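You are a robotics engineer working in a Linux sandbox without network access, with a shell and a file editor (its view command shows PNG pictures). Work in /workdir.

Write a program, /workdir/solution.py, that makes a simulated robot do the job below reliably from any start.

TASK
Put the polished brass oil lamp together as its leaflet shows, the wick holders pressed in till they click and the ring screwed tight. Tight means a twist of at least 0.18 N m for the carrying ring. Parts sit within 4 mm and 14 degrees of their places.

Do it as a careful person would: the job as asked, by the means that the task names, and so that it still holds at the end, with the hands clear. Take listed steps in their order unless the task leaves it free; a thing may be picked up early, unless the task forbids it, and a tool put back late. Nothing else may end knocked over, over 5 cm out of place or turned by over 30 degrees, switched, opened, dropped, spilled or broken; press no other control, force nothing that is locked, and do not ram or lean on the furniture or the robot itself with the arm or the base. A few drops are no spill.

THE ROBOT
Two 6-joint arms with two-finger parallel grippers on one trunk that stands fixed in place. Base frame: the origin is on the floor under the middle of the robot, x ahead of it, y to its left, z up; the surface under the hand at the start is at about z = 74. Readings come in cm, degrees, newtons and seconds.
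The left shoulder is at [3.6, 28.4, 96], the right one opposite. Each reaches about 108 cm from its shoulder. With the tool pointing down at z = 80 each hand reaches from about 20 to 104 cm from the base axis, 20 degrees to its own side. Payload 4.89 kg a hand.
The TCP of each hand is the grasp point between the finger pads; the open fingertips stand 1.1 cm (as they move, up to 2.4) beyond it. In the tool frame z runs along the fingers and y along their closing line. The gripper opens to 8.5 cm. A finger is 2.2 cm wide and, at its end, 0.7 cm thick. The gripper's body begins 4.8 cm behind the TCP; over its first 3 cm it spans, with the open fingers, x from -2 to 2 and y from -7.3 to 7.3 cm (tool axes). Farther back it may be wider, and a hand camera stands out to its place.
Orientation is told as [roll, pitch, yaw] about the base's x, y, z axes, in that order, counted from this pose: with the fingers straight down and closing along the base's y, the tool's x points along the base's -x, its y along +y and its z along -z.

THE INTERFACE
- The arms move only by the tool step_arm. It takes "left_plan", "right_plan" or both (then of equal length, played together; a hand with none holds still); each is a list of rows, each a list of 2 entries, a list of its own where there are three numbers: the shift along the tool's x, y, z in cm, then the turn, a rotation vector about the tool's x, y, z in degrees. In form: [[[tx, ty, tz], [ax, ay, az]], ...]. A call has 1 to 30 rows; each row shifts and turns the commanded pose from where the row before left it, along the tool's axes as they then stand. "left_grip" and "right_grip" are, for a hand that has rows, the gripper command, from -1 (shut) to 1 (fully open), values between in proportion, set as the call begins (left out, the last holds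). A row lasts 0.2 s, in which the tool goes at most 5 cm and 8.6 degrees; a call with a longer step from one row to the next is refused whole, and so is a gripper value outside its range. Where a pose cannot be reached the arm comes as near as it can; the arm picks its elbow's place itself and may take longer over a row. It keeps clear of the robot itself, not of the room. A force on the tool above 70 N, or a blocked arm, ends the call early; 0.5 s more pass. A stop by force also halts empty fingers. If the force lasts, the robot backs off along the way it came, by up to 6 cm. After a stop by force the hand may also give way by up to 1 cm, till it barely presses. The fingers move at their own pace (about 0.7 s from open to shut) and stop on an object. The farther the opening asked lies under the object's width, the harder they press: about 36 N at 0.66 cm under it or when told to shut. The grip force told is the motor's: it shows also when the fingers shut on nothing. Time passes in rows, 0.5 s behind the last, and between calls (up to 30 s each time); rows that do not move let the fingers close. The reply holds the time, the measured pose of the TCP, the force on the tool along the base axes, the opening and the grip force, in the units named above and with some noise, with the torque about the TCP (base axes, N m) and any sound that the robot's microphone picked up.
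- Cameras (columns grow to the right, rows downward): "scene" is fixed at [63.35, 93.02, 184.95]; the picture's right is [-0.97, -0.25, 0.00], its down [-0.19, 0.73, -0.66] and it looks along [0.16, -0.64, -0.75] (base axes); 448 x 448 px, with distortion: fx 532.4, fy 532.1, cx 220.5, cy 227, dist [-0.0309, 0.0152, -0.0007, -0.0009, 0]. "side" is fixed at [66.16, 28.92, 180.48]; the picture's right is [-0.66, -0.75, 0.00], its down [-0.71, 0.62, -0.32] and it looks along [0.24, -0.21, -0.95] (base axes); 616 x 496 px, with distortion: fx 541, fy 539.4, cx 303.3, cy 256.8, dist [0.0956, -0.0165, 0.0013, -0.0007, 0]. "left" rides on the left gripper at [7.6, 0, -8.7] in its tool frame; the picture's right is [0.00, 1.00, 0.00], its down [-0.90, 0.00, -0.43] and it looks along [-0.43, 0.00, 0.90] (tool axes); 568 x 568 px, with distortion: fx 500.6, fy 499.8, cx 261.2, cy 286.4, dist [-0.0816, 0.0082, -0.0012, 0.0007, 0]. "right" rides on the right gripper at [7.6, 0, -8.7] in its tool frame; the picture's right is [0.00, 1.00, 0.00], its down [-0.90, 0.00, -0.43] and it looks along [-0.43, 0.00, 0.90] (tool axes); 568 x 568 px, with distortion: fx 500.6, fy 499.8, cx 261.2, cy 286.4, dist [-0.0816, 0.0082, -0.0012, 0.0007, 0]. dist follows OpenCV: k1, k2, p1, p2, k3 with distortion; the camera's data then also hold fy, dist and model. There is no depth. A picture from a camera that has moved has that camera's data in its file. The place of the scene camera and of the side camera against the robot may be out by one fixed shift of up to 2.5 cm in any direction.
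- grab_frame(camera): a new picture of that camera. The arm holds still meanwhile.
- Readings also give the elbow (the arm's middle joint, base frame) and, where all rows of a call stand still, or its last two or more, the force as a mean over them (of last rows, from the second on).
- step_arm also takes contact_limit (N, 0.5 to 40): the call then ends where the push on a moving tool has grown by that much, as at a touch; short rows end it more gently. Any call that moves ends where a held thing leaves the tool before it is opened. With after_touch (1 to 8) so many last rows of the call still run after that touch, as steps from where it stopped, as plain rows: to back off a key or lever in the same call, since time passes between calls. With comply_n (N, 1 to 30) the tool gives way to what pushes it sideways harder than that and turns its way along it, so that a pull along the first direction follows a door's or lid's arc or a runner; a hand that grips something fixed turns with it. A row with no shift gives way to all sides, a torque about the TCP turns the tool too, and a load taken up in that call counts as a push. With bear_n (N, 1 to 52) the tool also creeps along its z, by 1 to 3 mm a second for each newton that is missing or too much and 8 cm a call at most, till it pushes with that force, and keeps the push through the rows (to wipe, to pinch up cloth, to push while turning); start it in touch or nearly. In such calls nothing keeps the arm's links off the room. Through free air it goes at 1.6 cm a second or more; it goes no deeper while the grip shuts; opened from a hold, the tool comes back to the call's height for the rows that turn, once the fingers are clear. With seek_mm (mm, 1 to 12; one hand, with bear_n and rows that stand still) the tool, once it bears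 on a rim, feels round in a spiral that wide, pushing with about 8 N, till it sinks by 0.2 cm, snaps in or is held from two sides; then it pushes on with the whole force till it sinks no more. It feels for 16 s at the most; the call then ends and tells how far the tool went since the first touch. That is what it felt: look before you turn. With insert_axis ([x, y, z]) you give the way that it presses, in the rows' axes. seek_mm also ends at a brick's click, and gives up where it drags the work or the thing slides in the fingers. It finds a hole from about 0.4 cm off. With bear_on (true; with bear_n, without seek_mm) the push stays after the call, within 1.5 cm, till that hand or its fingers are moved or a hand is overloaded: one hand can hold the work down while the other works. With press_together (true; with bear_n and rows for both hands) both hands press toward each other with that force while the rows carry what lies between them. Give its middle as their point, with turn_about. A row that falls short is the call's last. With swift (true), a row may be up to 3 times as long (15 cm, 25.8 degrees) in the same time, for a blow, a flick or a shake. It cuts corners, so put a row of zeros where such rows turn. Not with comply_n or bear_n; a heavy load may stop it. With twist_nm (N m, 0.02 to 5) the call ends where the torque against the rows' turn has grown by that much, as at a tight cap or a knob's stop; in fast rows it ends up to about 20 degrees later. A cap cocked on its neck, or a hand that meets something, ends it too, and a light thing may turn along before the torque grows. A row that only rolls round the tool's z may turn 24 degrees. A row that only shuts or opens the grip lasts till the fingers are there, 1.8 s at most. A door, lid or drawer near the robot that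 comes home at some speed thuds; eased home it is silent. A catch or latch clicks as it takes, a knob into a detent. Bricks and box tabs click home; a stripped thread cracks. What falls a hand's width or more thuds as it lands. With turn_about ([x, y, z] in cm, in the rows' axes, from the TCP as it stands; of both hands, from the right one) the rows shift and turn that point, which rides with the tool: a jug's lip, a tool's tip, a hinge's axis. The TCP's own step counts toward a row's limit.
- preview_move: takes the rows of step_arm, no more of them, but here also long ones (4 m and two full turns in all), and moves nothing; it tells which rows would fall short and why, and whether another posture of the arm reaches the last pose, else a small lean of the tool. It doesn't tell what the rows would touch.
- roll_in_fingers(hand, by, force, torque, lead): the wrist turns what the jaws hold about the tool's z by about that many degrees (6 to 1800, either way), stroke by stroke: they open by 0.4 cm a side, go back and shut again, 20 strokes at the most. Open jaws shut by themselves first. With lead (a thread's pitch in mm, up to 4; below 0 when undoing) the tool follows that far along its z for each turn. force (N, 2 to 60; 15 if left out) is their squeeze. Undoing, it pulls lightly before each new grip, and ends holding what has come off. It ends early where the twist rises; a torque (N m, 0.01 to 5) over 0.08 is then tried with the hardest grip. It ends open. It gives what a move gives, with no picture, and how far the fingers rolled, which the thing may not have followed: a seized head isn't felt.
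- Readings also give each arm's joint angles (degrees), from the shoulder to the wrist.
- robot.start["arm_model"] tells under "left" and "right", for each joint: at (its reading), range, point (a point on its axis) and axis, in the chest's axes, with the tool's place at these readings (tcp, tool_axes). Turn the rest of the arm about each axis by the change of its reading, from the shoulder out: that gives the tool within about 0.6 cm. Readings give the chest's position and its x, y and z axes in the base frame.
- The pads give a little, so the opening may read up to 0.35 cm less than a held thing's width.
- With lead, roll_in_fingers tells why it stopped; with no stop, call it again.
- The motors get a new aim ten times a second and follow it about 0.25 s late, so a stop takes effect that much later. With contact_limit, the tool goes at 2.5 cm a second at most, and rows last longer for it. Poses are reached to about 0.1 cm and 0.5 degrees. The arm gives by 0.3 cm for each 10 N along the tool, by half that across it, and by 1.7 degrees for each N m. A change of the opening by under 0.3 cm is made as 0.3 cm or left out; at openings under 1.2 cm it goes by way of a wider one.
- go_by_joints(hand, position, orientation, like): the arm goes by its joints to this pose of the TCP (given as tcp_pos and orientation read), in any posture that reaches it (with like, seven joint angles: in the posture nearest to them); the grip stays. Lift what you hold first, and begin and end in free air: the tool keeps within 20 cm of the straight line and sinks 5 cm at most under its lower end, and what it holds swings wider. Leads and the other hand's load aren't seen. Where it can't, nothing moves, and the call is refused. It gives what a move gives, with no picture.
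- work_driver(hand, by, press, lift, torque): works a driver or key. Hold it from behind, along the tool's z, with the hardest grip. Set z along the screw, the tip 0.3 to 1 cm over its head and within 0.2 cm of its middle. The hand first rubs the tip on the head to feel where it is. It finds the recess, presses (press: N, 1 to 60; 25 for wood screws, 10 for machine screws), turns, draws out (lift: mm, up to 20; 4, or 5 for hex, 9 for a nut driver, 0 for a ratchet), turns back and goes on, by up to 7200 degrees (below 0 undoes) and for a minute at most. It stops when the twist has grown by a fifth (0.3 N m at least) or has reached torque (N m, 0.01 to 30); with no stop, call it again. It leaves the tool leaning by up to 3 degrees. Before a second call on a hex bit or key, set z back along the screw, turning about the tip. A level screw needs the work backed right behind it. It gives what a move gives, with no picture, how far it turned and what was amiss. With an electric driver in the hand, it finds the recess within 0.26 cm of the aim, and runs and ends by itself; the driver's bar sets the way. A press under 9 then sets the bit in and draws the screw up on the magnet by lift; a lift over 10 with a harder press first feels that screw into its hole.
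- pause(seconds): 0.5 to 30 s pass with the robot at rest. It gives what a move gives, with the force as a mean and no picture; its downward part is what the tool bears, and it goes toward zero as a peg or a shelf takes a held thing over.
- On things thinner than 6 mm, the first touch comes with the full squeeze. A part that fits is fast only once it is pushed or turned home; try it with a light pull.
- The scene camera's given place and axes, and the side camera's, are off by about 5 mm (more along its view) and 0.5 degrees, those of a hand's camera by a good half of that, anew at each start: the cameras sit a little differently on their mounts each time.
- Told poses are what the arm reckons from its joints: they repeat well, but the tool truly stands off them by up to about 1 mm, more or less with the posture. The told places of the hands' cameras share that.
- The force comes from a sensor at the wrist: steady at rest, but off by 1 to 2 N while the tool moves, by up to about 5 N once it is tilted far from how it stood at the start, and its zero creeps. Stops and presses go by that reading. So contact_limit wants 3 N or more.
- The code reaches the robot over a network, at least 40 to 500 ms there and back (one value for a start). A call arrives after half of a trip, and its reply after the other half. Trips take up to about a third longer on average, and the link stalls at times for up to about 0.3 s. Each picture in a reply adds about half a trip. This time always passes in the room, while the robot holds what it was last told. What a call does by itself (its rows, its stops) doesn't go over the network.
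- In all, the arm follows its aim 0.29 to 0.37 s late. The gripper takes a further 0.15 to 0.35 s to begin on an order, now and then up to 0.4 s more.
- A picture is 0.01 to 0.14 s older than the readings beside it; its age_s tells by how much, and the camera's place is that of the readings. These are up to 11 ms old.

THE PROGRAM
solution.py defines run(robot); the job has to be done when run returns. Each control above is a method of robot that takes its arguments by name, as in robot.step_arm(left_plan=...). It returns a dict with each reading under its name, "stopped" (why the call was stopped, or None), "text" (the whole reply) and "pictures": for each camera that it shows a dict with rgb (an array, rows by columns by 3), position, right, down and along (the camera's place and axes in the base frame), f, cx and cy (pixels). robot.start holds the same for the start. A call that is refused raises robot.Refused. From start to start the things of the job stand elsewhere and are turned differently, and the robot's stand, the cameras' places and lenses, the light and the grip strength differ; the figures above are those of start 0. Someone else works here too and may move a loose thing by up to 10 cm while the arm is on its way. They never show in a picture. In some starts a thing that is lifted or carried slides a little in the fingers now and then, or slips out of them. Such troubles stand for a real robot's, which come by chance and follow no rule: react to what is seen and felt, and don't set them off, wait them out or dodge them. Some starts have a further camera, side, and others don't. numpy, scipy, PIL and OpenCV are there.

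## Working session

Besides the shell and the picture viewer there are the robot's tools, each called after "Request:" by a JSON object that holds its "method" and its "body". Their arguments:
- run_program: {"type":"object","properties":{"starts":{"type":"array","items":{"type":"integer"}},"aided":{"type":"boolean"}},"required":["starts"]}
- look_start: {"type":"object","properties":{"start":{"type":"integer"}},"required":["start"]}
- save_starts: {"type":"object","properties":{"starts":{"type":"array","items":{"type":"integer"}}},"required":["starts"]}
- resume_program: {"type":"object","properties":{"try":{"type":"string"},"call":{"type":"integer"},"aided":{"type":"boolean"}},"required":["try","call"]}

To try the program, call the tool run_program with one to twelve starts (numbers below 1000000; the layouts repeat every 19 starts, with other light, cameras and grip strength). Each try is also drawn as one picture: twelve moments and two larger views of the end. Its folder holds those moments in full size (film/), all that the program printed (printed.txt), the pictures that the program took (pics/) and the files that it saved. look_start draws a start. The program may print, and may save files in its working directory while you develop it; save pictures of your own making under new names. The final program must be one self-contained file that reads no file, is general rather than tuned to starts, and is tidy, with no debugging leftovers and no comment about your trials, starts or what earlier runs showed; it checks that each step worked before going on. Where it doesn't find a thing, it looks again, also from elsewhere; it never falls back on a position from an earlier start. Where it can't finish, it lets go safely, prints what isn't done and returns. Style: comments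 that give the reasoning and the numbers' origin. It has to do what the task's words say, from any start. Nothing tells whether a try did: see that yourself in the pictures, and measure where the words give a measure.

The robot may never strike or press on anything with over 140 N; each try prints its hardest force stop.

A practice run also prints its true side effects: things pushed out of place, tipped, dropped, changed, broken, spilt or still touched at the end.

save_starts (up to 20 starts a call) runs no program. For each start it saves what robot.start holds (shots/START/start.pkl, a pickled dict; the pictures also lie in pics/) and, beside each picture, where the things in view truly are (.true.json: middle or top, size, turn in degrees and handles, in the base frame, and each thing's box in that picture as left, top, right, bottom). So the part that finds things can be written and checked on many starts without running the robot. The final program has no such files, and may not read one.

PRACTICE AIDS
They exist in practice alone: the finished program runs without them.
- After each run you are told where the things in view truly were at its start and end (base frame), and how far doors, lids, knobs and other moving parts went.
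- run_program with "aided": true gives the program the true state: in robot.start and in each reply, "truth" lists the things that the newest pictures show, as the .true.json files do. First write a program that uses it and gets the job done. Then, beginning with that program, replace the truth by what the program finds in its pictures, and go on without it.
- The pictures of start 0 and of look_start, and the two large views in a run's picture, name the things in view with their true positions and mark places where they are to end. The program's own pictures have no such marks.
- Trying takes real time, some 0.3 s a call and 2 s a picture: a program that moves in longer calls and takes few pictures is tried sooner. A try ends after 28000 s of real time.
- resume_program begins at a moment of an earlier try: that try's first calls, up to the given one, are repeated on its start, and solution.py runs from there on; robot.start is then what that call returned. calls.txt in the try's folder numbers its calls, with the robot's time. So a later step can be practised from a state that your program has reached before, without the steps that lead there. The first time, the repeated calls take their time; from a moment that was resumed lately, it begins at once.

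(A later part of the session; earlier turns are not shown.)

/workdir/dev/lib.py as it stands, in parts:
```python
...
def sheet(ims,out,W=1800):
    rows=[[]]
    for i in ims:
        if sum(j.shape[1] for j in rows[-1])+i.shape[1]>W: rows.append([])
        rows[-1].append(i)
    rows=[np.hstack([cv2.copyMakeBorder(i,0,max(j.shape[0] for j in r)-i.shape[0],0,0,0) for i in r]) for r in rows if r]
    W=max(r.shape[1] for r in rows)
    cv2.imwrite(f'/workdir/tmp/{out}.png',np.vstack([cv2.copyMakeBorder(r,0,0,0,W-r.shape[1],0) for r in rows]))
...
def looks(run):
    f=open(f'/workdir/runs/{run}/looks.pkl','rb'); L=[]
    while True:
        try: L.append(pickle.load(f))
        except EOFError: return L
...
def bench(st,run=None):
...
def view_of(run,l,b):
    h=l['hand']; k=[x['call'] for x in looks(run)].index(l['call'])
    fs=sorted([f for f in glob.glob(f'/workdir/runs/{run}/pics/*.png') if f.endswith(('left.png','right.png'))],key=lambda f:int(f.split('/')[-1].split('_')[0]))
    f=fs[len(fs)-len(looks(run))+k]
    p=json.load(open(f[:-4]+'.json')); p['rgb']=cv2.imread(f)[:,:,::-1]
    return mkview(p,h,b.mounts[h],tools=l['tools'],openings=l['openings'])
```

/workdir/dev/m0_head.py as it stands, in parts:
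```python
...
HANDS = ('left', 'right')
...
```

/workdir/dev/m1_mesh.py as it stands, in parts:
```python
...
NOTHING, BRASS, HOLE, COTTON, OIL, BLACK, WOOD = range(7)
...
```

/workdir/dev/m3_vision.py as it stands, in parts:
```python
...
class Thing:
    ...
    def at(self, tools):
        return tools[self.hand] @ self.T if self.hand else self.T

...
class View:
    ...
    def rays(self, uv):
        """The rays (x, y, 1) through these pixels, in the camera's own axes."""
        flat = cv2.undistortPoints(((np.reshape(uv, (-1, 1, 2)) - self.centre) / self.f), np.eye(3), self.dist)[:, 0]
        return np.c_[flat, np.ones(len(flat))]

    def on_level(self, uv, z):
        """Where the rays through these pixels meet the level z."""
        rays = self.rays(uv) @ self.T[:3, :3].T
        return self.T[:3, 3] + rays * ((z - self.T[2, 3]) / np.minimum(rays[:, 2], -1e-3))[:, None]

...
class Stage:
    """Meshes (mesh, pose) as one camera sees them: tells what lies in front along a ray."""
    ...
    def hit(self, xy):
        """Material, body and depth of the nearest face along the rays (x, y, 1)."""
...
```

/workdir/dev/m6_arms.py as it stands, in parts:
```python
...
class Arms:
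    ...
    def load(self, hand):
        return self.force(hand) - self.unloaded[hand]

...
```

Request:
{"method": "run_program", "body": {"starts": [124,126,128,129,130,131,132,133,134,135,136,137], "aided": true}}

```text
start 124: the program ran to its end; ended at 1153 s after 538 calls; force stops 0; side effects: none; picture: runs/021_start124/film.png
truly, at the start (base frame, cm): baluster middle [70.4, 12.2, 76.3], turned 93.0 degrees; drip pan middle [89.0, 31.6, 74.9], turned -65.0 degrees; shade bracket middle [90.3, 55.3, 74.7], turned 70.0 degrees; oil font middle [85.3, -9.4, 75.8], turned -157.0 degrees; font lid middle [73.9, 40.3, 76.1], turned 114.0 degrees; lamp shade middle [90.0, -19.2, 78.6], turned -90.0 degrees; lamp shade middle [90.0, -24.8, 78.6], turned -90.0 degrees; wick holder middle [80.1, -27.8, 74.7], turned -156.0 degrees; wick holder middle [98.9, 9.2, 74.7], turned 17.0 degrees; wick holder middle [66.4, 26.7, 74.7], turned -77.0 degrees; wick holder middle [66.5, -18.9, 74.7], turned 35.0 degrees; carrying ring middle [67.8, -2.0, 74.9], turned 172.0 degrees
truly, at the end (base frame, cm): baluster middle [86.2, 14.9, 78.9], turned 94.0 degrees; drip pan middle [86.1, 15.0, 82.1], turned -78.0 degrees; shade bracket middle [86.1, 14.9, 83.7], turned -88.0 degrees; oil font middle [86.1, 15.0, 86.2], turned -179.0 degrees; font lid middle [86.0, 14.9, 90.1], turned 149.0 degrees; lamp shade middle [86.3, 7.3, 87.4], turned -88.0 degrees; lamp shade middle [86.0, 22.5, 87.4], turned -88.0 degrees; wick holder middle [82.2, 10.9, 88.6], turned -133.0 degrees; wick holder middle [82.0, 18.9, 88.5], turned -158.0 degrees; wick holder middle [90.0, 19.1, 88.6], turned 129.0 degrees; wick holder middle [90.2, 11.1, 88.6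], turned -134.0 degrees; carrying ring middle [86.1, 15.0, 94.9], turned 56.0 degrees
106 shade bracket: it is not where it was
167 font lid: stopped in row 5 (left hand): the held thing left the tool; the commanded pose is now the measured one
535 all on, t = 1140.7

start 126: the program ran to its end; ended at 1012 s after 479 calls; force stops 0; side effects: none; picture: runs/021_start126/film.png
truly, at the start (base frame, cm): baluster middle [65.9, 7.8, 76.3], turned -89.0 degrees; drip pan middle [92.5, 27.6, 74.9], turned -126.0 degrees; shade bracket middle [75.3, 33.2, 74.7], turned 96.0 degrees; oil font middle [77.2, -20.5, 75.8], turned -79.0 degrees; font lid middle [69.0, 19.6, 76.1], turned -100.0 degrees; lamp shade middle [85.0, -29.2, 78.6], turned -90.0 degrees; lamp shade middle [85.0, -34.8, 78.6], turned -90.0 degrees; wick holder middle [86.2, -13.8, 74.7], turned 50.0 degrees; wick holder middle [59.0, 1.3, 74.7], turned -43.0 degrees; wick holder middle [77.0, -36.4, 74.7], turned 109.0 degrees; wick holder middle [71.3, 10.2, 74.7], turned 77.0 degrees; carrying ring middle [81.8, -7.2, 74.9], turned 1.0 degrees; lamp foot middle [81.0, 5.0, 83.5], turned -90.0 degrees
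truly, at the end (base frame, cm): baluster middle [81.1, 5.0, 78.9], turned -90.0 degrees; drip pan middle [81.0, 5.0, 82.1], turned -141.0 degrees; shade bracket middle [81.1, 5.0, 83.7], turned -91.0 degrees; oil font middle [81.0, 5.1, 86.2], turned -91.0 degrees; font lid middle [81.0, 5.0, 90.1], turned -102.0 degrees; lamp shade middle [81.2, 12.6, 87.4], turned -91.0 degrees; lamp shade middle [81.0, -2.6, 87.4], turned -90.0 degrees; wick holder middle [85.0, 1.0, 88.6], turned -137.0 degrees; wick holder middle [85.1, 9.0, 88.6], turned 132.0 degrees; wick holder middle [77.1, 9.1, 88.6], turned -156.0 degrees; wick holder middle [77.0, 1.1, 88.6], turned -144.0 degrees; carrying ring middle [81.0, 5.1, 94.9], turned 54.0 degrees
477 all on, t = 1001.0

start 128: the program ran to its end; ended at 1193 s after 516 calls; force stops 0; side effects: none; picture: runs/021_start128/film.png
truly, at the start (base frame, cm): baluster middle [68.1, 36.8, 76.3], turned -157.0 degrees; drip pan middle [95.2, 23.7, 74.9], turned -155.0 degrees; shade bracket middle [110.1, 38.8, 74.7], turned -168.0 degrees; oil font middle [91.1, -16.0, 75.8], turned 150.0 degrees; font lid middle [76.1, 35.6, 76.1], turned 119.0 degrees; lamp shade middle [90.0, -29.2, 78.6], turned -90.0 degrees; lamp shade middle [90.0, -34.8, 78.6], turned -90.0 degrees; wick holder middle [75.2, -2.5, 74.7], turned -77.0 degrees; wick holder middle [96.0, -28.1, 74.7], turned -140.0 degrees; wick holder middle [79.2, -19.5, 74.7], turned 176.0 degrees; wick holder middle [108.9, -35.2, 74.7], turned -146.0 degrees; carrying ring middle [71.3, 5.8, 74.9], turned 52.0 degrees; lamp foot middle [86.0, 5.0, 83.5], turned -90.0 degrees
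truly, at the end (base frame, cm): baluster middle [86.1, 5.0, 78.9], turned 173.0 degrees; drip pan middle [86.0, 4.9, 82.1], turned -171.0 degrees; shade bracket middle [86.1, 5.0, 83.7], turned 90.0 degrees; oil font middle [86.1, 5.0, 86.2], turned 180.0 degrees; font lid middle [86.1, 5.0, 90.1], turned 91.0 degrees; lamp shade middle [86.0, 12.6, 87.4], turned -90.0 degrees; lamp shade middle [86.2, -2.7, 87.4], turned -90.0 degrees; wick holder middle [90.1, 1.0, 88.6], turned -129.0 degrees; wick holder middle [82.1, 9.0, 88.5], turned -173.0 degrees; wick holder middle [90.1, 9.0, 88.6], turned 130.0 degrees; wick holder middle [82.1, 1.0, 88.5], turned -177.0 degrees; carrying ring middle [86.1, 5.1, 94.9], turned 53.0 degrees
514 all on, t = 1181.8

start 129: the program ran to its end; ended at 1347 s after 515 calls; force stops 0; side effects: none; picture: runs/021_start129/film.png
truly, at the start (base frame, cm): baluster middle [63.1, 36.7, 76.3], turned 129.0 degrees; drip pan middle [83.9, 36.0, 74.9], turned 165.0 degrees; shade bracket middle [70.7, 39.3, 74.7], turned -78.0 degrees; oil font middle [64.3, 11.5, 75.8], turned 18.0 degrees; font lid middle [78.2, 63.1, 76.1], turned -42.0 degrees; lamp shade middle [85.0, -14.2, 78.6], turned -90.0 degrees; lamp shade middle [85.0, -19.8, 78.6], turned -90.0 degrees; wick holder middle [70.0, 26.4, 74.7], turned 155.0 degrees; wick holder middle [84.6, 7.4, 74.7], turned 147.0 degrees; wick holder middle [78.7, -16.5, 74.7], turned -80.0 degrees; wick holder middle [95.1, -5.2, 74.7], turned 18.0 degrees; carrying ring middle [60.3, -8.2, 74.9], turned 28.0 degrees; lamp foot middle [81.0, 20.0, 83.5], turned -90.0 degrees
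truly, at the end (base frame, cm): baluster middle [81.0, 20.0, 78.9], turned 112.0 degrees; drip pan middle [81.0, 20.0, 82.1], turned 163.0 degrees; shade bracket middle [80.9, 20.0, 83.7], turned -91.0 degrees; oil font middle [81.0, 20.0, 86.2], turned -1.0 degrees; font lid middle [80.9, 20.0, 90.1], turned -76.0 degrees; lamp shade middle [81.0, 27.6, 87.4], turned -91.0 degrees; lamp shade middle [80.9, 12.4, 87.4], turned -91.0 degrees; wick holder middle [85.0, 24.0, 88.6], turned 134.0 degrees; wick holder middle [84.9, 16.0, 88.6], turned -129.0 degrees; wick holder middle [76.9, 16.0, 88.5], turned -128.0 degrees; wick holder middle [77.0, 24.0, 88.5], turned -171.0 degrees; carrying ring middle [81.0, 20.0, 94.9], turned 66.0 degrees
512 all on, t = 1333.5

start 130: the program ran to its end; ended at 1127 s after 468 calls; force stops 0; side effects: none; picture: runs/021_start130/film.png
truly, at the start (base frame, cm): baluster middle [95.5, 35.8, 76.3], turned -87.0 degrees; drip pan middle [82.4, 30.2, 74.9], turned 12.0 degrees; shade bracket middle [64.4, 36.7, 74.7], turned 76.0 degrees; oil font middle [92.5, -11.0, 75.8], turned -1.0 degrees; font lid middle [72.4, 43.5, 76.1], turned -64.0 degrees; lamp shade middle [85.0, -24.2, 78.6], turned -90.0 degrees; lamp shade middle [85.0, -29.8, 78.6], turned -90.0 degrees; wick holder middle [84.1, -7.5, 74.7], turned 28.0 degrees; wick holder middle [60.2, -21.1, 74.7], turned 86.0 degrees; wick holder middle [74.3, -26.0, 74.7], turned 175.0 degrees; wick holder middle [72.7, 0.0, 74.7], turned 172.0 degrees; carrying ring middle [64.1, 17.4, 74.9], turned 113.0 degrees; lamp foot middle [81.0, 10.0, 83.5], turned -90.0 degrees
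truly, at the end (base frame, cm): baluster middle [81.0, 9.9, 78.9], turned -103.0 degrees; drip pan middle [81.0, 9.9, 82.1], turned -1.0 degrees; shade bracket middle [80.9, 9.9, 83.7], turned 91.0 degrees; oil font middle [80.9, 9.9, 86.2], turned 1.0 degrees; font lid middle [80.9, 9.9, 90.1], turned -93.0 degrees; lamp shade middle [81.0, 2.3, 87.4], turned -89.0 degrees; lamp shade middle [80.9, 17.5, 87.4], turned -89.0 degrees; wick holder middle [77.0, 5.9, 88.6], turned -126.0 degrees; wick holder middle [85.0, 5.9, 88.6], turned -137.0 degrees; wick holder middle [84.9, 13.9, 88.6], turned 132.0 degrees; wick holder middle [76.9, 13.9, 88.5], turned -151.0 degrees; carrying ring middle [81.0, 10.0, 94.9], turned 53.0 degrees
135 font lid: it is not where it was
466 all on, t = 1114.6

start 131: the program ran to its end; ended at 1107 s after 489 calls; force stops 0; side effects: none; picture: runs/021_start131/film.png
truly, at the start (base frame, cm): baluster middle [64.2, 20.1, 76.3], turned 56.0 degrees; drip pan middle [84.5, 44.3, 74.9], turned 88.0 degrees; shade bracket middle [72.7, 39.6, 74.7], turned -102.0 degrees; oil font middle [77.2, -10.0, 75.8], turned -141.0 degrees; font lid middle [66.8, 9.8, 76.1], turned -173.0 degrees; lamp shade middle [85.0, -29.2, 78.6], turned -90.0 degrees; lamp shade middle [85.0, -34.8, 78.6], turned -90.0 degrees; wick holder middle [74.2, 16.4, 74.7], turned 132.0 degrees; wick holder middle [84.0, -40.6, 74.7], turned 0.0 degrees; wick holder middle [62.9, -1.1, 74.7], turned -78.0 degrees; wick holder middle [61.3, -22.0, 74.7], turned -127.0 degrees; carrying ring middle [72.6, -22.4, 74.9], turned -33.0 degrees; lamp foot middle [81.0, 5.0, 83.5], turned -90.0 degrees
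truly, at the end (base frame, cm): baluster middle [81.0, 5.1, 78.9], turned 41.0 degrees; drip pan middle [81.0, 5.0, 82.1], turned 71.0 degrees; shade bracket middle [81.0, 5.0, 83.7], turned -91.0 degrees; oil font middle [81.0, 5.0, 86.2], turned 179.0 degrees; font lid middle [81.0, 4.9, 90.1], turned -172.0 degrees; lamp shade middle [80.8, -2.6, 87.4], turned -90.0 degrees; lamp shade middle [81.0, 12.6, 87.4], turned -91.0 degrees; wick holder middle [84.9, 0.9, 88.6], turned -137.0 degrees; wick holder middle [76.9, 1.0, 88.5], turned 169.0 degrees; wick holder middle [85.0, 8.9, 88.6], turned 134.0 degrees; wick holder middle [77.0, 9.0, 88.6], turned 134.0 degrees; carrying ring middle [81.0, 5.0, 94.9], turned 51.0 degrees
406 wick holder: it is not where it was
487 all on, t = 1094.9

start 132: the program ran to its end; ended at 1188 s after 583 calls; force stops 0; side effects: none; picture: runs/021_start132/film.png
truly, at the start (base frame, cm): baluster middle [77.2, 21.7, 76.3], turned 152.0 degrees; drip pan middle [90.5, 23.8, 74.9], turned -56.0 degrees; shade bracket middle [83.8, 45.9, 74.7], turned -67.0 degrees; oil font middle [95.2, -14.8, 75.8], turned 67.0 degrees; font lid middle [69.0, 30.8, 76.1], turned -67.0 degrees; lamp shade middle [90.0, -29.2, 78.6], turned -90.0 degrees; lamp shade middle [90.0, -34.8, 78.6], turned -90.0 degrees; wick holder middle [76.1, -0.2, 74.7], turned 38.0 degrees; wick holder middle [68.6, 8.8, 74.7], turned -64.0 degrees; wick holder middle [64.9, -17.7, 74.7], turned 104.0 degrees; wick holder middle [84.1, -31.7, 74.7], turned 156.0 degrees; carrying ring middle [82.2, -23.9, 74.9], turned -77.0 degrees; lamp foot middle [86.0, 5.0, 83.5], turned -90.0 degrees
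truly, at the end (base frame, cm): baluster middle [86.1, 4.9, 78.9], turned -128.0 degrees; drip pan middle [86.1, 4.9, 82.1], turned -72.0 degrees; shade bracket middle [86.1, 4.9, 83.7], turned -90.0 degrees; oil font middle [86.1, 4.9, 86.2], turned 90.0 degrees; font lid middle [86.1, 4.9, 90.1], turned -85.0 degrees; lamp shade middle [86.0, 12.4, 87.4], turned -90.0 degrees; lamp shade middle [86.1, -2.8, 87.4], turned -90.0 degrees; wick holder middle [82.0, 0.9, 88.5], turned -175.0 degrees; wick holder middle [90.1, 8.8, 88.6], turned 134.0 degrees; wick holder middle [90.0, 0.8, 88.6], turned -134.0 degrees; wick holder middle [82.1, 8.9, 88.6], turned 179.0 degrees; carrying ring middle [86.1, 5.0, 94.9], turned 52.0 degrees
46 baluster: stopped in row 5 (left hand): the held thing left the tool; the commanded pose is now the measured one
115 shade bracket: stopped in row 19 (left hand): the held thing left the tool; the commanded pose is now the measured one
134 shade bracket: stopped in row 5 (left hand): the held thing left the tool; the commanded pose is now the measured one
155 shade bracket: stopped in row 10 (left hand): the held thing left the tool; the commanded pose is now the measured one
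491 wick holder: it slid too far in the fingers
581 all on, t = 1176.8

start 133: the program ran to its end; ended at 1095 s after 483 calls; force stops 0; side effects: none; picture: runs/021_start133/film.png
truly, at the start (base frame, cm): baluster middle [75.8, 8.1, 76.3], turned -89.0 degrees; drip pan middle [87.3, 26.9, 74.9], turned 92.0 degrees; shade bracket middle [88.2, 45.2, 74.7], turned 58.0 degrees; oil font middle [92.2, -17.6, 75.8], turned -51.0 degrees; font lid middle [77.5, 40.2, 76.1], turned 122.0 degrees; lamp shade middle [90.0, -29.2, 78.6], turned -90.0 degrees; lamp shade middle [90.0, -34.8, 78.6], turned -90.0 degrees; wick holder middle [75.7, 19.2, 74.7], turned 57.0 degrees; wick holder middle [79.1, -34.2, 74.7], turned 119.0 degrees; wick holder middle [74.7, 1.5, 74.7], turned -101.0 degrees; wick holder middle [87.9, -6.0, 74.7], turned 154.0 degrees; carrying ring middle [78.0, -24.2, 74.9], turned 113.0 degrees
truly, at the end (base frame, cm): baluster middle [86.1, 5.0, 78.9], turned -85.0 degrees; drip pan middle [86.0, 5.0, 82.1], turned 80.0 degrees; shade bracket middle [86.0, 4.9, 83.7], turned -89.0 degrees; oil font middle [86.0, 4.9, 86.2], turned -89.0 degrees; font lid middle [86.0, 4.9, 90.1], turned 94.0 degrees; lamp shade middle [85.8, 12.5, 87.4], turned -88.0 degrees; lamp shade middle [86.2, -2.7, 87.4], turned -88.0 degrees; wick holder middle [89.9, 9.0, 88.6], turned 139.0 degrees; wick holder middle [90.1, 1.0, 88.6], turned -139.0 degrees; wick holder middle [82.1, 0.8, 88.5], turned 169.0 degrees; wick holder middle [81.9, 8.8, 88.5], turned 173.0 degrees; carrying ring middle [86.0, 5.0, 94.9], turned 51.0 degrees
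481 all on, t = 1083.5

start 134: the program ran to its end; ended at 1066 s after 526 calls; force stops 0; side effects: none; picture: runs/021_start134/film.png
truly, at the start (base frame, cm): baluster middle [73.5, 24.7, 76.3], turned -8.0 degrees; drip pan middle [89.0, 21.4, 74.9], turned 1.0 degrees; shade bracket middle [85.4, 36.3, 74.7], turned -161.0 degrees; oil font middle [65.3, -0.4, 75.8], turned 92.0 degrees; font lid middle [65.0, 23.9, 76.1], turned -167.0 degrees; lamp shade middle [85.0, -29.2, 78.6], turned -90.0 degrees; lamp shade middle [85.0, -34.8, 78.6], turned -90.0 degrees; wick holder middle [80.1, -5.0, 74.7], turned 43.0 degrees; wick holder middle [62.0, -22.2, 74.7], turned 87.0 degrees; wick holder middle [73.7, -7.0, 74.7], turned -65.0 degrees; wick holder middle [92.2, -19.5, 74.7], turned 153.0 degrees; carrying ring middle [82.5, -11.8, 74.9], turned -108.0 degrees; lamp foot middle [81.0, 5.0, 83.5], turned -90.0 degrees
truly, at the end (base frame, cm): baluster middle [81.0, 5.0, 78.9], turned -25.0 degrees; drip pan middle [80.9, 5.0, 82.1], turned -13.0 degrees; shade bracket middle [80.9, 4.9, 83.7], turned -90.0 degrees; oil font middle [81.0, 5.0, 86.2], turned 90.0 degrees; font lid middle [80.9, 5.0, 90.1], turned 177.0 degrees; lamp shade middle [80.9, 12.5, 87.4], turned -90.0 degrees; lamp shade middle [80.9, -2.7, 87.4], turned -90.0 degrees; wick holder middle [77.0, 1.0, 88.5], turned 176.0 degrees; wick holder middle [85.0, 1.0, 88.6], turned -140.0 degrees; wick holder middle [85.0, 9.0, 88.6], turned 126.0 degrees; wick holder middle [77.0, 9.0, 88.6], turned -178.0 degrees; carrying ring middle [80.9, 5.0, 94.9], turned -127.0 degrees
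84 shade bracket: it is not where it was
99 shade bracket: stopped in row 13 (left hand): the held thing left the tool; the commanded pose is now the measured one
379 wick holder: stopped in row 5 (right hand): the held thing left the tool; the commanded pose is now the measured one
524 all on, t = 1055.0

start 135: the program ran to its end; ended at 1084 s after 483 calls; force stops 0; side effects: none; picture: runs/021_start135/film.png
truly, at the start (base frame, cm): baluster middle [63.4, 15.0, 76.3], turned -5.0 degrees; drip pan middle [77.7, 32.7, 74.9], turned 90.0 degrees; shade bracket middle [81.9, 49.3, 74.7], turned -25.0 degrees; oil font middle [87.2, -0.5, 75.8], turned -91.0 degrees; font lid middle [67.8, 47.5, 76.1], turned -121.0 degrees; lamp shade middle [85.0, -19.2, 78.6], turned -90.0 degrees; lamp shade middle [85.0, -24.8, 78.6], turned -90.0 degrees; wick holder middle [95.9, 10.4, 74.7], turned 146.0 degrees; wick holder middle [68.9, 11.1, 74.7], turned 70.0 degrees; wick holder middle [67.9, 20.9, 74.7], turned 6.0 degrees; wick holder middle [82.4, -12.7, 74.7], turned 90.0 degrees; carrying ring middle [74.1, 0.1, 74.9], turned -68.0 degrees; lamp foot middle [81.0, 15.0, 83.5], turned -90.0 degrees
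truly, at the end (base frame, cm): baluster middle [81.0, 15.0, 78.9], turned 0.0 degrees; drip pan middle [81.0, 14.9, 82.1], turned 79.0 degrees; shade bracket middle [81.0, 14.9, 83.7], turned -87.0 degrees; oil font middle [81.0, 15.0, 86.2], turned -177.0 degrees; font lid middle [81.0, 14.9, 90.1], turned -151.0 degrees; lamp shade middle [81.5, 7.3, 87.4], turned -86.0 degrees; lamp shade middle [80.7, 22.5, 87.4], turned -87.0 degrees; wick holder middle [77.2, 10.8, 88.6], turned -139.0 degrees; wick holder middle [76.9, 18.8, 88.6], turned 173.0 degrees; wick holder middle [84.9, 19.1, 88.6], turned 134.0 degrees; wick holder middle [85.2, 11.1, 88.6], turned -136.0 degrees; carrying ring middle [81.0, 15.0, 94.9], turned 58.0 degrees
480 all on, t = 1069.6

start 136: the program ran to its end; ended at 1546 s after 662 calls; force stops 6, the hardest at 70 N; side effects: none; picture: runs/021_start136/film.png
truly, at the start (base frame, cm): baluster middle [74.9, 33.6, 76.3], turned 36.0 degrees; drip pan middle [92.0, 32.1, 74.9], turned -119.0 degrees; shade bracket middle [62.2, 42.2, 74.7], turned -103.0 degrees; oil font middle [90.4, -13.7, 75.8], turned 15.0 degrees; font lid middle [68.8, 11.0, 76.1], turned 116.0 degrees; lamp shade middle [85.0, -24.2, 78.6], turned -90.0 degrees; lamp shade middle [85.0, -29.8, 78.6], turned -90.0 degrees; wick holder middle [81.0, -15.3, 74.7], turned -15.0 degrees; wick holder middle [75.0, -7.4, 74.7], turned 98.0 degrees; wick holder middle [64.5, -25.0, 74.7], turned 88.0 degrees; wick holder middle [71.6, -4.4, 74.7], turned 91.0 degrees; carrying ring middle [61.0, 21.1, 74.9], turned 68.0 degrees; lamp foot middle [81.0, 10.0, 83.5], turned -90.0 degrees
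truly, at the end (base frame, cm): baluster middle [81.0, 10.0, 78.9], turned 20.0 degrees; drip pan middle [81.0, 10.0, 82.1], turned -135.0 degrees; shade bracket middle [80.9, 10.0, 83.7], turned -90.0 degrees; oil font middle [81.0, 10.0, 86.2], turned 0.0 degrees; font lid middle [81.0, 10.0, 90.1], turned 115.0 degrees; lamp shade middle [85.0, -24.2, 78.6], turned -90.0 degrees; lamp shade middle [85.0, -29.9, 78.6], turned -90.0 degrees; wick holder middle [77.0, 14.0, 88.5], turned -151.0 degrees; wick holder middle [85.0, 6.0, 88.6], turned -135.0 degrees; wick holder middle [77.0, 6.0, 88.5], turned 173.0 degrees; wick holder middle [85.0, 14.0, 88.6], turned -38.0 degrees; carrying ring middle [81.0, 10.0, 94.9], turned 52.0 degrees
227 carrying ring: stopped in row 1 (right hand): the force on the tool passed its limit at 70 N (the readings are from after the stop); the commanded pose is now the measured one
264 carrying ring: stopped in row 7 (right hand): the force on the tool passed its limit at 70 N (the readings are from after the stop); the commanded pose is now the measured one
292 carrying ring: stopped in row 10 (right hand): the force on the tool passed its limit at 70 N (the readings are from after the stop); the commanded pose is now the measured one
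318 carrying ring: stopped in row 1 (right hand): the force on the tool passed its limit at 70 N (the readings are from after the stop); the commanded pose is now the measured one
345 carrying ring: stopped in row 9 (right hand): the held thing left the tool; the commanded pose is now the measured one
373 carrying ring: stopped in row 3 (right hand): the held thing left the tool; the commanded pose is now the measured one
393 carrying ring: something was moved near it
545 wick holder: the fingers missed it
660 Stopped: the lamp shade is nowhere to be seen. Not done: lamp shade, lamp shade.

start 137: the program ran to its end; ended at 1104 s after 490 calls; force stops 0; side effects: none; picture: runs/021_start137/film.png
truly, at the start (base frame, cm): baluster middle [68.1, 51.3, 76.3], turned 77.0 degrees; drip pan middle [91.7, 33.3, 74.9], turned 171.0 degrees; shade bracket middle [90.9, 46.2, 74.7], turned -19.0 degrees; oil font middle [82.3, -2.9, 75.8], turned -6.0 degrees; font lid middle [82.0, 59.5, 76.1], turned 147.0 degrees; lamp shade middle [85.0, -19.2, 78.6], turned -90.0 degrees; lamp shade middle [85.0, -24.8, 78.6], turned -90.0 degrees; wick holder middle [92.9, -1.1, 74.7], turned -120.0 degrees; wick holder middle [64.8, 21.6, 74.7], turned -14.0 degrees; wick holder middle [79.2, -12.4, 74.7], turned -61.0 degrees; wick holder middle [61.8, -11.7, 74.7], turned -158.0 degrees; carrying ring middle [66.6, 4.8, 74.9], turned -161.0 degrees; lamp foot middle [81.0, 15.0, 83.5], turned -90.0 degrees
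truly, at the end (base frame, cm): baluster middle [81.1, 15.0, 78.9], turned 52.0 degrees; drip pan middle [81.1, 15.0, 82.1], turned 157.0 degrees; shade bracket middle [81.0, 14.9, 83.7], turned -87.0 degrees; oil font middle [81.0, 15.0, 86.2], turned 3.0 degrees; font lid middle [80.9, 15.0, 90.1], turned 151.0 degrees; lamp shade middle [81.5, 7.3, 87.4], turned -86.0 degrees; lamp shade middle [80.6, 22.6, 87.4], turned -87.0 degrees; wick holder middle [76.8, 18.8, 88.5], turned -147.0 degrees; wick holder middle [85.2, 11.2, 88.6], turned -143.0 degrees; wick holder middle [77.3, 10.8, 88.5], turned -132.0 degrees; wick holder middle [84.8, 19.2, 88.6], turned 131.0 degrees; carrying ring middle [81.0, 14.9, 94.9], turned -124.0 degrees
140 font lid: stopped in row 4 (left hand): the held thing left the tool; the commanded pose is now the measured one
324 wick holder: it is not where it was
487 all on, t = 1089.5
```

```bash
cd /workdir; grep -n "UNKNOWN\|== state" runs/021_start136/log.txt | cut -c1-260 | head -20; sed -n 38,60p runs/021_start136/log.txt | cut -c1-200; echo; grep "#   twist\|#   turn" runs/021_start129/log.txt | cut -c1-200
```

```text
40:40 picture right UNKNOWN oil font [90.4, -13.7, 75.8] t0 y15.0 UNKNOWN lamp shade [85.0, -24.2, 78.6] t0 y-90.0 UNKNOWN lamp shade [85.0, -29.8, 78.6] t0 y-90.0 OFF wick holder [-3.4   3.05  0.09] tilt +0 true [75.0, -7.4, 74.7] t90 y98.0 OFF wick holder [1
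99:#   == state survey at call 96
132:#   == state baluster at call 120
160:#   == state drip pan at call 140
194:#   == state shade bracket at call 166
223:#   == state oil font at call 187
254:#   == state font lid at call 210
293:243 picture right UNKNOWN carrying ring [61.1, 21.2, 74.9] t103 y68.0
333:263 picture right UNKNOWN lamp shade [85.0, -29.8, 78.7] t0 y-90.0 HELD carrying ring [-0.01  0.07 -0.33] tilt -2
344:272 picture right UNKNOWN lamp shade [85.0, -29.8, 78.6] t0 y-91.0 HELD carrying ring [-0.34  0.02  0.03] tilt +0
437:344 picture right UNKNOWN lamp shade [85.0, -29.9, 78.7] t0 y-90.0 HELD carrying ring [-0.16  0.16 -0.31] tilt -2 true [68.2, -20.1, 80.4] t2 y-119.0
449:354 picture right UNKNOWN lamp shade [85.0, -29.9, 78.6] t0 y-90.0 UNKNOWN carrying ring [61.3, -22.5, 74.9] t103 y89.0
499:382 picture right UNKNOWN carrying ring [60.8, -18.6, 74.9] t103 y92.0
674:#   == state carrying ring at call 499
725:#   == state wick holder at call 535
804:#   == state wick holder at call 588
862:#   == state wick holder at call 627
911:#   == state wick holder at call 660
38 picture right
39 73.4 R 7  [68.11, -0.01, 99.22] h-0 l2 F [0.4, 0.1, 0.6] [0.01, 0.08, 0.0] 8.51  
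40 picture right UNKNOWN oil font [90.4, -13.7, 75.8] t0 y15.0 UNKNOWN lamp shade [85.0, -24.2, 78.6] t0 y-90.0 UNKNOWN lamp shade [85.0, -29.8, 78.6] t0 y-90.0 OFF wick holder [-3.4   3.05  0.09] til
41 77.2 R 10  [74.57, -9.21, 99.14] h70 l2 F [-0.3, 0.5, 0.2] [-0.07, -0.01, 0.01] 8.51  
42 picture right
#   anyhow oil font [ 90.35 -13.72  75.9 ] 0.31318099273085803
43 84.1 R 20  [74.6, 9.22, 99.14] h-70 l2 F [0.1, -0.4, -0.1] [0.06, 0.02, 0.0] 8.51  
44 picture right
45 87.2 R 7  [61.89, 9.39, 93.68] h-30 l24 F [-1.6, 0.4, 0.3] [-0.02, -0.19, 0.01] 8.51  
46 picture right
47 91.3 R 9  [61.83, -9.26, 93.56] h30 l25 F [-1.5, 0.9, 1.6] [-0.14, -0.12, -0.08] 8.51  
48 picture right
#   anyhow wick holder [74.92 -7.43 74.8 ] 87.1716882350551
49 96.9 R 10  [61.87, 5.68, 99.14] h-35 l3 F [-0.1, -0.2, 0.0] [0.04, -0.01, 0.01] 8.51  
50 picture right
51 101.2 R 10  [61.95, -5.71, 99.23] h35 l3 F [0.2, 0.4, 0.5] [-0.06, 0.04, 0.0] 8.51  
52 picture right
53 105.9 R 7  [80.24, 2.61, 96.48] h-10 l14 F [-1.3, 0.2, 0.1] [-0.01, -0.19, 0.01] 8.51  
54 picture right
55 108.4 R 7  [86.88, -5.65, 99.2] h35 l3 F [0.4, -0.2, 0.4] [0.02, 0.08, 0.01] 8.51  
56 picture right
57 112.3 R 13  [61.99, -16.4, 99.32] h-35 l3 F [0.0, 0.2, 0.4] [-0.01, 0.02, 0.0] 8.51  
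58 picture right

#   turn None -0.03 [1.8 0.3 2.4] [0.01, -0.17, 0.04] -99.8 0.68
#   turn None -0.06 [2.2 1.  2.8] [-0.12, -0.01, 0.05] -100.0 0.68
#   turn None -0.24 [2.6 0.9 1.8] [0.0, -0.24, 0.04] -100.1 0.68
#   turn None -0.06 [3.2 1.2 3.6] [-0.07, 0.06, 0.05] -100.0 0.68
#   turn None -0.2 [-1.4  0.   3.6] [0.23, -0.18, 0.04] -99.7 0.68
#   turn None -0.2 [-0.1 -0.1  2.1] [0.14, -0.02, 0.04] -99.7 0.68
#   turn None -0.03 [ 0.  -2.5  3.2] [0.31, -0.16, 0.04] -99.6 0.68
#   turn None -0.19 [-0.1  0.5  4. ] [-0.04, 0.04, 0.05] -99.9 0.68
#   turn None -0.2 [1.9 1.5 2.3] [0.06, -0.23, 0.05] -99.8 0.68
#   turn None -0.07 [-0.7 -0.4  2. ] [0.29, -0.17, 0.03] -99.9 0.65
#   turn None -0.01 [0.3 0.7 2.5] [-0.09, -0.05, 0.06] -99.7 0.65
#   turn stopped in row 23 (left hand): the torque grew by the amount 0.0 [-0.2  0.9 -0.4] [-0.07, -0.05, -0.1] -84.5 0.65
#   twist 0.15 -87.1 0.65 
#   twist 0.15 -90.3 0.65 
#   twist 0.21 -93.0 0.65 
#   twist 0.22 -96.1 0.65 
#   twist 0.23 -99.1 0.65 
#   twist 0.26 -102.1 0.65 
#   twist 0.28 -105.0 0.65 
#   twist 0.35 -108.0 0.68 
```

View /workdir/runs/021_start136/film.png

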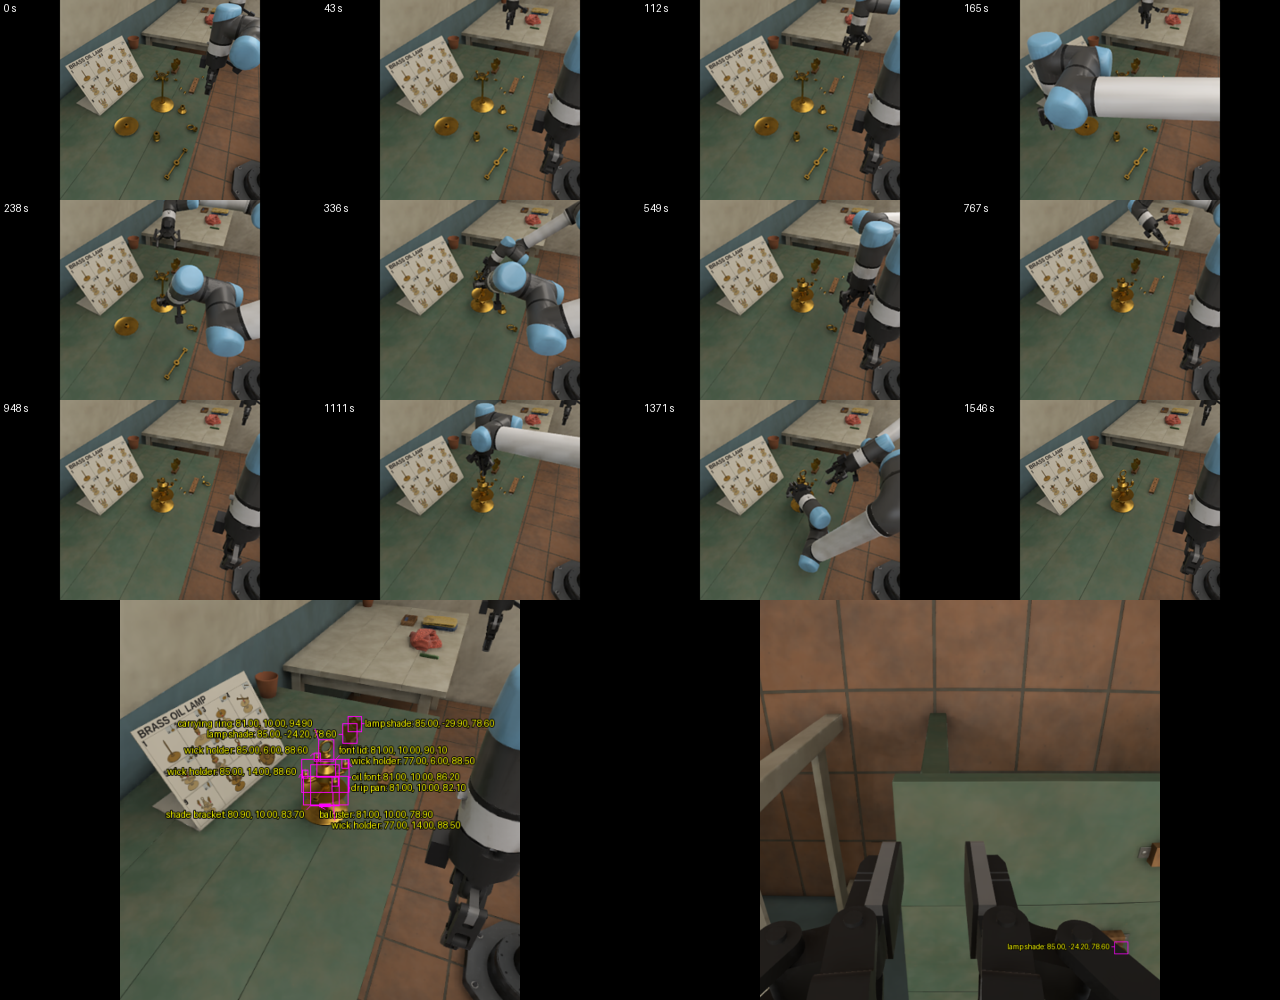

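```bash
cd /workdir/dev; cat > t_col.py <<'EOF'
from lib import *
run='021_start136'; LL=looks(run); ims=[]
for l in LL[9:18:2]+LL[1:2]:
    b=bench(l); v=view_of(run,l,b)
    im=v.rgb[:,:,::-1].copy(); m=im.copy(); m[v.warm]=(255,0,255)
    ims.append(cv2.resize(np.vstack([im[::-1,::-1],m[::-1,::-1]]),None,fx=.5,fy=.5,interpolation=cv2.INTER_AREA))
sheet(ims,'col')
rows=[]
for f in sorted(glob.glob('/workdir/runs/0[12][0-9]_*/looks.pkl')):
    run=f.split('/')[-2]
    if int(run[:3])<14: continue
    fs=sorted(glob.glob(f'/workdir/runs/{run}/pics/*.png'),key=lambda f:int(f.split('/')[-1].split('_')[0]))
    for h in HANDS:
        g=[f for f in fs if f.endswith(h+'.png')]
        if len(g)<10: continue
        im=cv2.imread(g[2])[:,:,::-1].astype(float)[:330]; r,gg,b=np.median(im.reshape(-1,3),0); li=(r+2*gg+b)/4
        rows.append((round(((r+gg)/2-1.2*b-2)/li,2),round((.7*gg-1.1*b)/li,2),run[4:],h[0],int(r),int(gg),int(b)))
rows=sorted(set(rows)); print(len(rows)); 
for r in rows[:6]+rows[6:-14:8]+rows[-14:]: print(*r)
EOF
python3 t_col.py
```

```text
82
-0.12 -0.25 start110 r 87 103 87
-0.03 -0.21 start102 r 84 90 73
-0.02 -0.18 start3 l 97 111 87
-0.01 -0.2 start107 l 89 93 75
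-0.01 -0.19 start101 l 83 89 71
-0.01 -0.19 start118 l 91 98 78
-0.01 -0.19 start122 r 85 92 73
0.02 -0.17 start136 l 98 102 80
0.04 -0.16 start103 r 92 96 74
0.06 -0.16 start133 r 93 90 70
0.07 -0.16 start107 r 94 90 70
0.08 -0.14 start103 l 89 89 67
0.09 -0.14 start122 l 91 88 67
0.1 -0.13 start114 l 99 98 73
0.11 -0.14 start106 l 93 87 66
0.11 -0.14 start124 r 100 94 71
0.11 -0.13 start113 l 93 88 66
0.11 -0.11 start117 l 90 89 65
0.12 -0.15 start128 l 100 90 69
0.12 -0.14 start125 l 129 120 91
0.12 -0.14 start133 l 94 86 65
0.12 -0.12 start112 l 91 87 64
0.13 -0.12 start128 r 96 91 67
0.13 -0.12 start132 l 95 89 66
0.14 -0.12 start125 r 107 98 73
0.15 -0.1 start102 l 92 86 62
0.15 -0.09 start131 l 97 94 67
0.36 -0.01 start136 r 119 91 59
```

View /workdir/tmp/col.png

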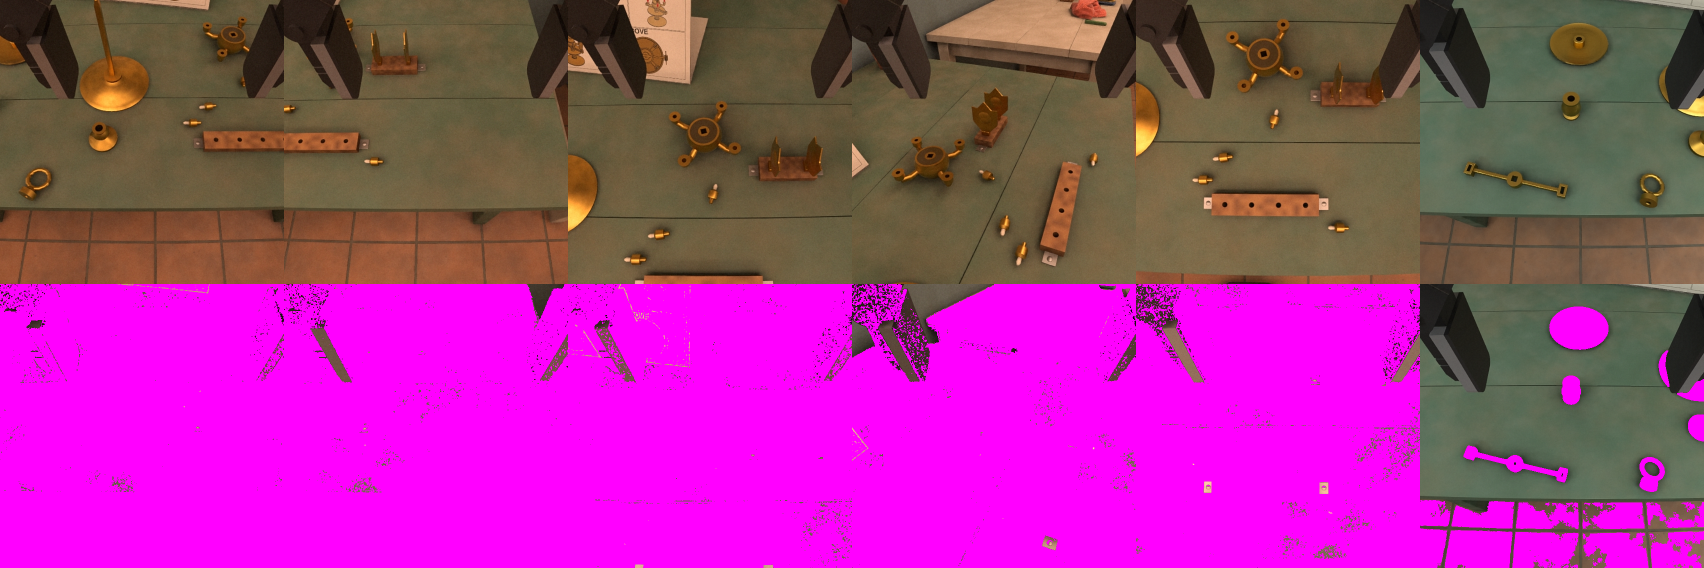

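```bash
cd /workdir/dev; cat > t_col2.py <<'EOF'
from lib import *
def region(v,things,mat):
    st=Stage(v,[(t.kind.mesh,t.at(v.tools)) for t in things]+v.grippers)
    g=np.stack(np.meshgrid(np.arange(4,564,6.),np.arange(4,564,6.)),-1).reshape(-1,2)
    m,own,_=st.hit(v.rays(g)[:,:2]); m=m.reshape(94,94); px=v.rgb[4:564:6,4:564:6].astype(float)
    P=v.on_level(g,74).reshape(94,94,3); tab=(P[...,0]>60)&(P[...,0]<92)&(abs(P[...,1]-10)<50)
    er=lambda a:ndimage.binary_erosion(a)
    return dict(table=px[er(m==NOTHING)&tab],finger=px[er(er(m==BLACK))],brass=px[er(m==BRASS)],wood=px[er(m==WOOD)])
out=[]
for run in sys.argv[1:]:
    LL=looks(run); b=bench(pickle.load(open(sorted(glob.glob(f'/workdir/runs/{run}/state_*.pkl'),key=lambda f:int(f.split('_')[-1][:-4]))[0],'rb')))
    for h in HANDS:
        R=[region(view_of(run,l,b),b.things,0) for l in LL[:18] if l['hand']==h]
        med={k:np.median(np.vstack([r[k] for r in R]),0) if sum(len(r[k]) for r in R) else np.full(3,np.nan) for k in R[0]}
        per=np.array([np.median(r['table'],0) for r in R if len(r['table'])>200]); pf=np.array([np.median(r['finger'],0) for r in R])
        rat=lambda c:(c[...,[0,2]]/c[...,1:2])
        print(run[9:],h[0],'tab',med['table'].round(),rat(med['table']),'sd',rat(per).std(0).round(3),'G',per[:,1].min(),per[:,1].max(),'fing/tab',rat(med['finger']/med['table']),'brass/tab',rat(med['brass']/med['table']),'wood/tab',rat(med['wood']/med['table']))
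EOF
python3 t_col2.py 021_start136 020_start110 021_start131 019_start125 021_start128 021_start133 020_start122 019_start118
```

```text
136 l tab [ 89. 103.  82.] [0.86 0.8 ] sd [0.01 0.01] G 97.0 118.0 fing/tab [1.19 1.14] brass/tab [1.56 0.42] wood/tab [nan nan]
136 r tab [106.  91.  61.] [1.16 0.67] sd [0.01 0.01] G 85.0 101.0 fing/tab [1.23 1.09] brass/tab [1.52 0.41] wood/tab [nan nan]
110 l tab [84. 95. 75.] [0.88 0.79] sd [0.01 0.01] G 90.0 100.0 fing/tab [1.17 1.1 ] brass/tab [1.57 0.41] wood/tab [1.58 0.82]
110 r tab [ 79. 103.  89.] [0.77 0.86] sd [0.01 0.01] G 95.0 111.0 fing/tab [1.09 1.12] brass/tab [1.57 0.43] wood/tab [1.59 0.82]
131 l tab [84. 94. 69.] [0.89 0.73] sd [0.01 0.  ] G 88.0 111.0 fing/tab [1.22 1.08] brass/tab [1.56 0.41] wood/tab [1.6  0.83]
131 r tab [84. 94. 73.] [0.89 0.78] sd [0.01 0.  ] G 88.0 102.0 fing/tab [1.19 1.13] brass/tab [1.56 0.43] wood/tab [1.58 0.8 ]
125 l tab [111. 126. 100.] [0.88 0.79] sd [0.01 0.01] G 114.0 141.0 fing/tab [1.16 1.1 ] brass/tab [1.54 0.43] wood/tab [1.58 0.83]
125 r tab [ 96. 103.  80.] [0.93 0.78] sd [0.01 0.  ] G 91.0 113.0 fing/tab [1.16 1.14] brass/tab [1.51 0.42] wood/tab [1.51 0.82]
128 l tab [ 90. 104.  85.] [0.87 0.82] sd [0.01 0.01] G 94.0 107.0 fing/tab [1.19 1.12] brass/tab [1.58 0.42] wood/tab [1.59 0.82]
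128 r tab [86. 98. 75.] [0.88 0.77] sd [0.01 0.01] G 91.0 103.0 fing/tab [1.17 1.11] brass/tab [1.55 0.41] wood/tab [1.58 0.82]
133 l tab [87. 99. 80.] [0.88 0.81] sd [0.01 0.  ] G 96.0 107.0 fing/tab [1.17 1.12] brass/tab [1.56 0.41] wood/tab [1.57 0.82]
133 r tab [ 94. 107.  87.] [0.88 0.81] sd [0.01 0.  ] G 99.0 126.0 fing/tab [1.14 1.12] brass/tab [1.52 0.44] wood/tab [1.54 0.83]
122 l tab [ 92. 100.  78.] [0.92 0.78] sd [0.01 0.  ] G 94.0 107.0 fing/tab [1.19 1.12] brass/tab [1.55 0.41] wood/tab [1.57 0.81]
122 r tab [82. 99. 82.] [0.83 0.83] sd [0.01 0.  ] G 93.0 106.0 fing/tab [1.13 1.13] brass/tab [1.54 0.43] wood/tab [1.58 0.82]
118 l tab [ 84. 100.  82.] [0.84 0.82] sd [0.01 0.01] G 90.0 104.0 fing/tab [1.19 1.15] brass/tab [1.59 0.42] wood/tab [1.6 0.8]
118 r tab [78. 91. 74.] [0.86 0.81] sd [0.01 0.01] G 83.0 99.0 fing/tab [1.21 1.15] brass/tab [1.54 0.4 ] wood/tab [1.57 0.83]
```

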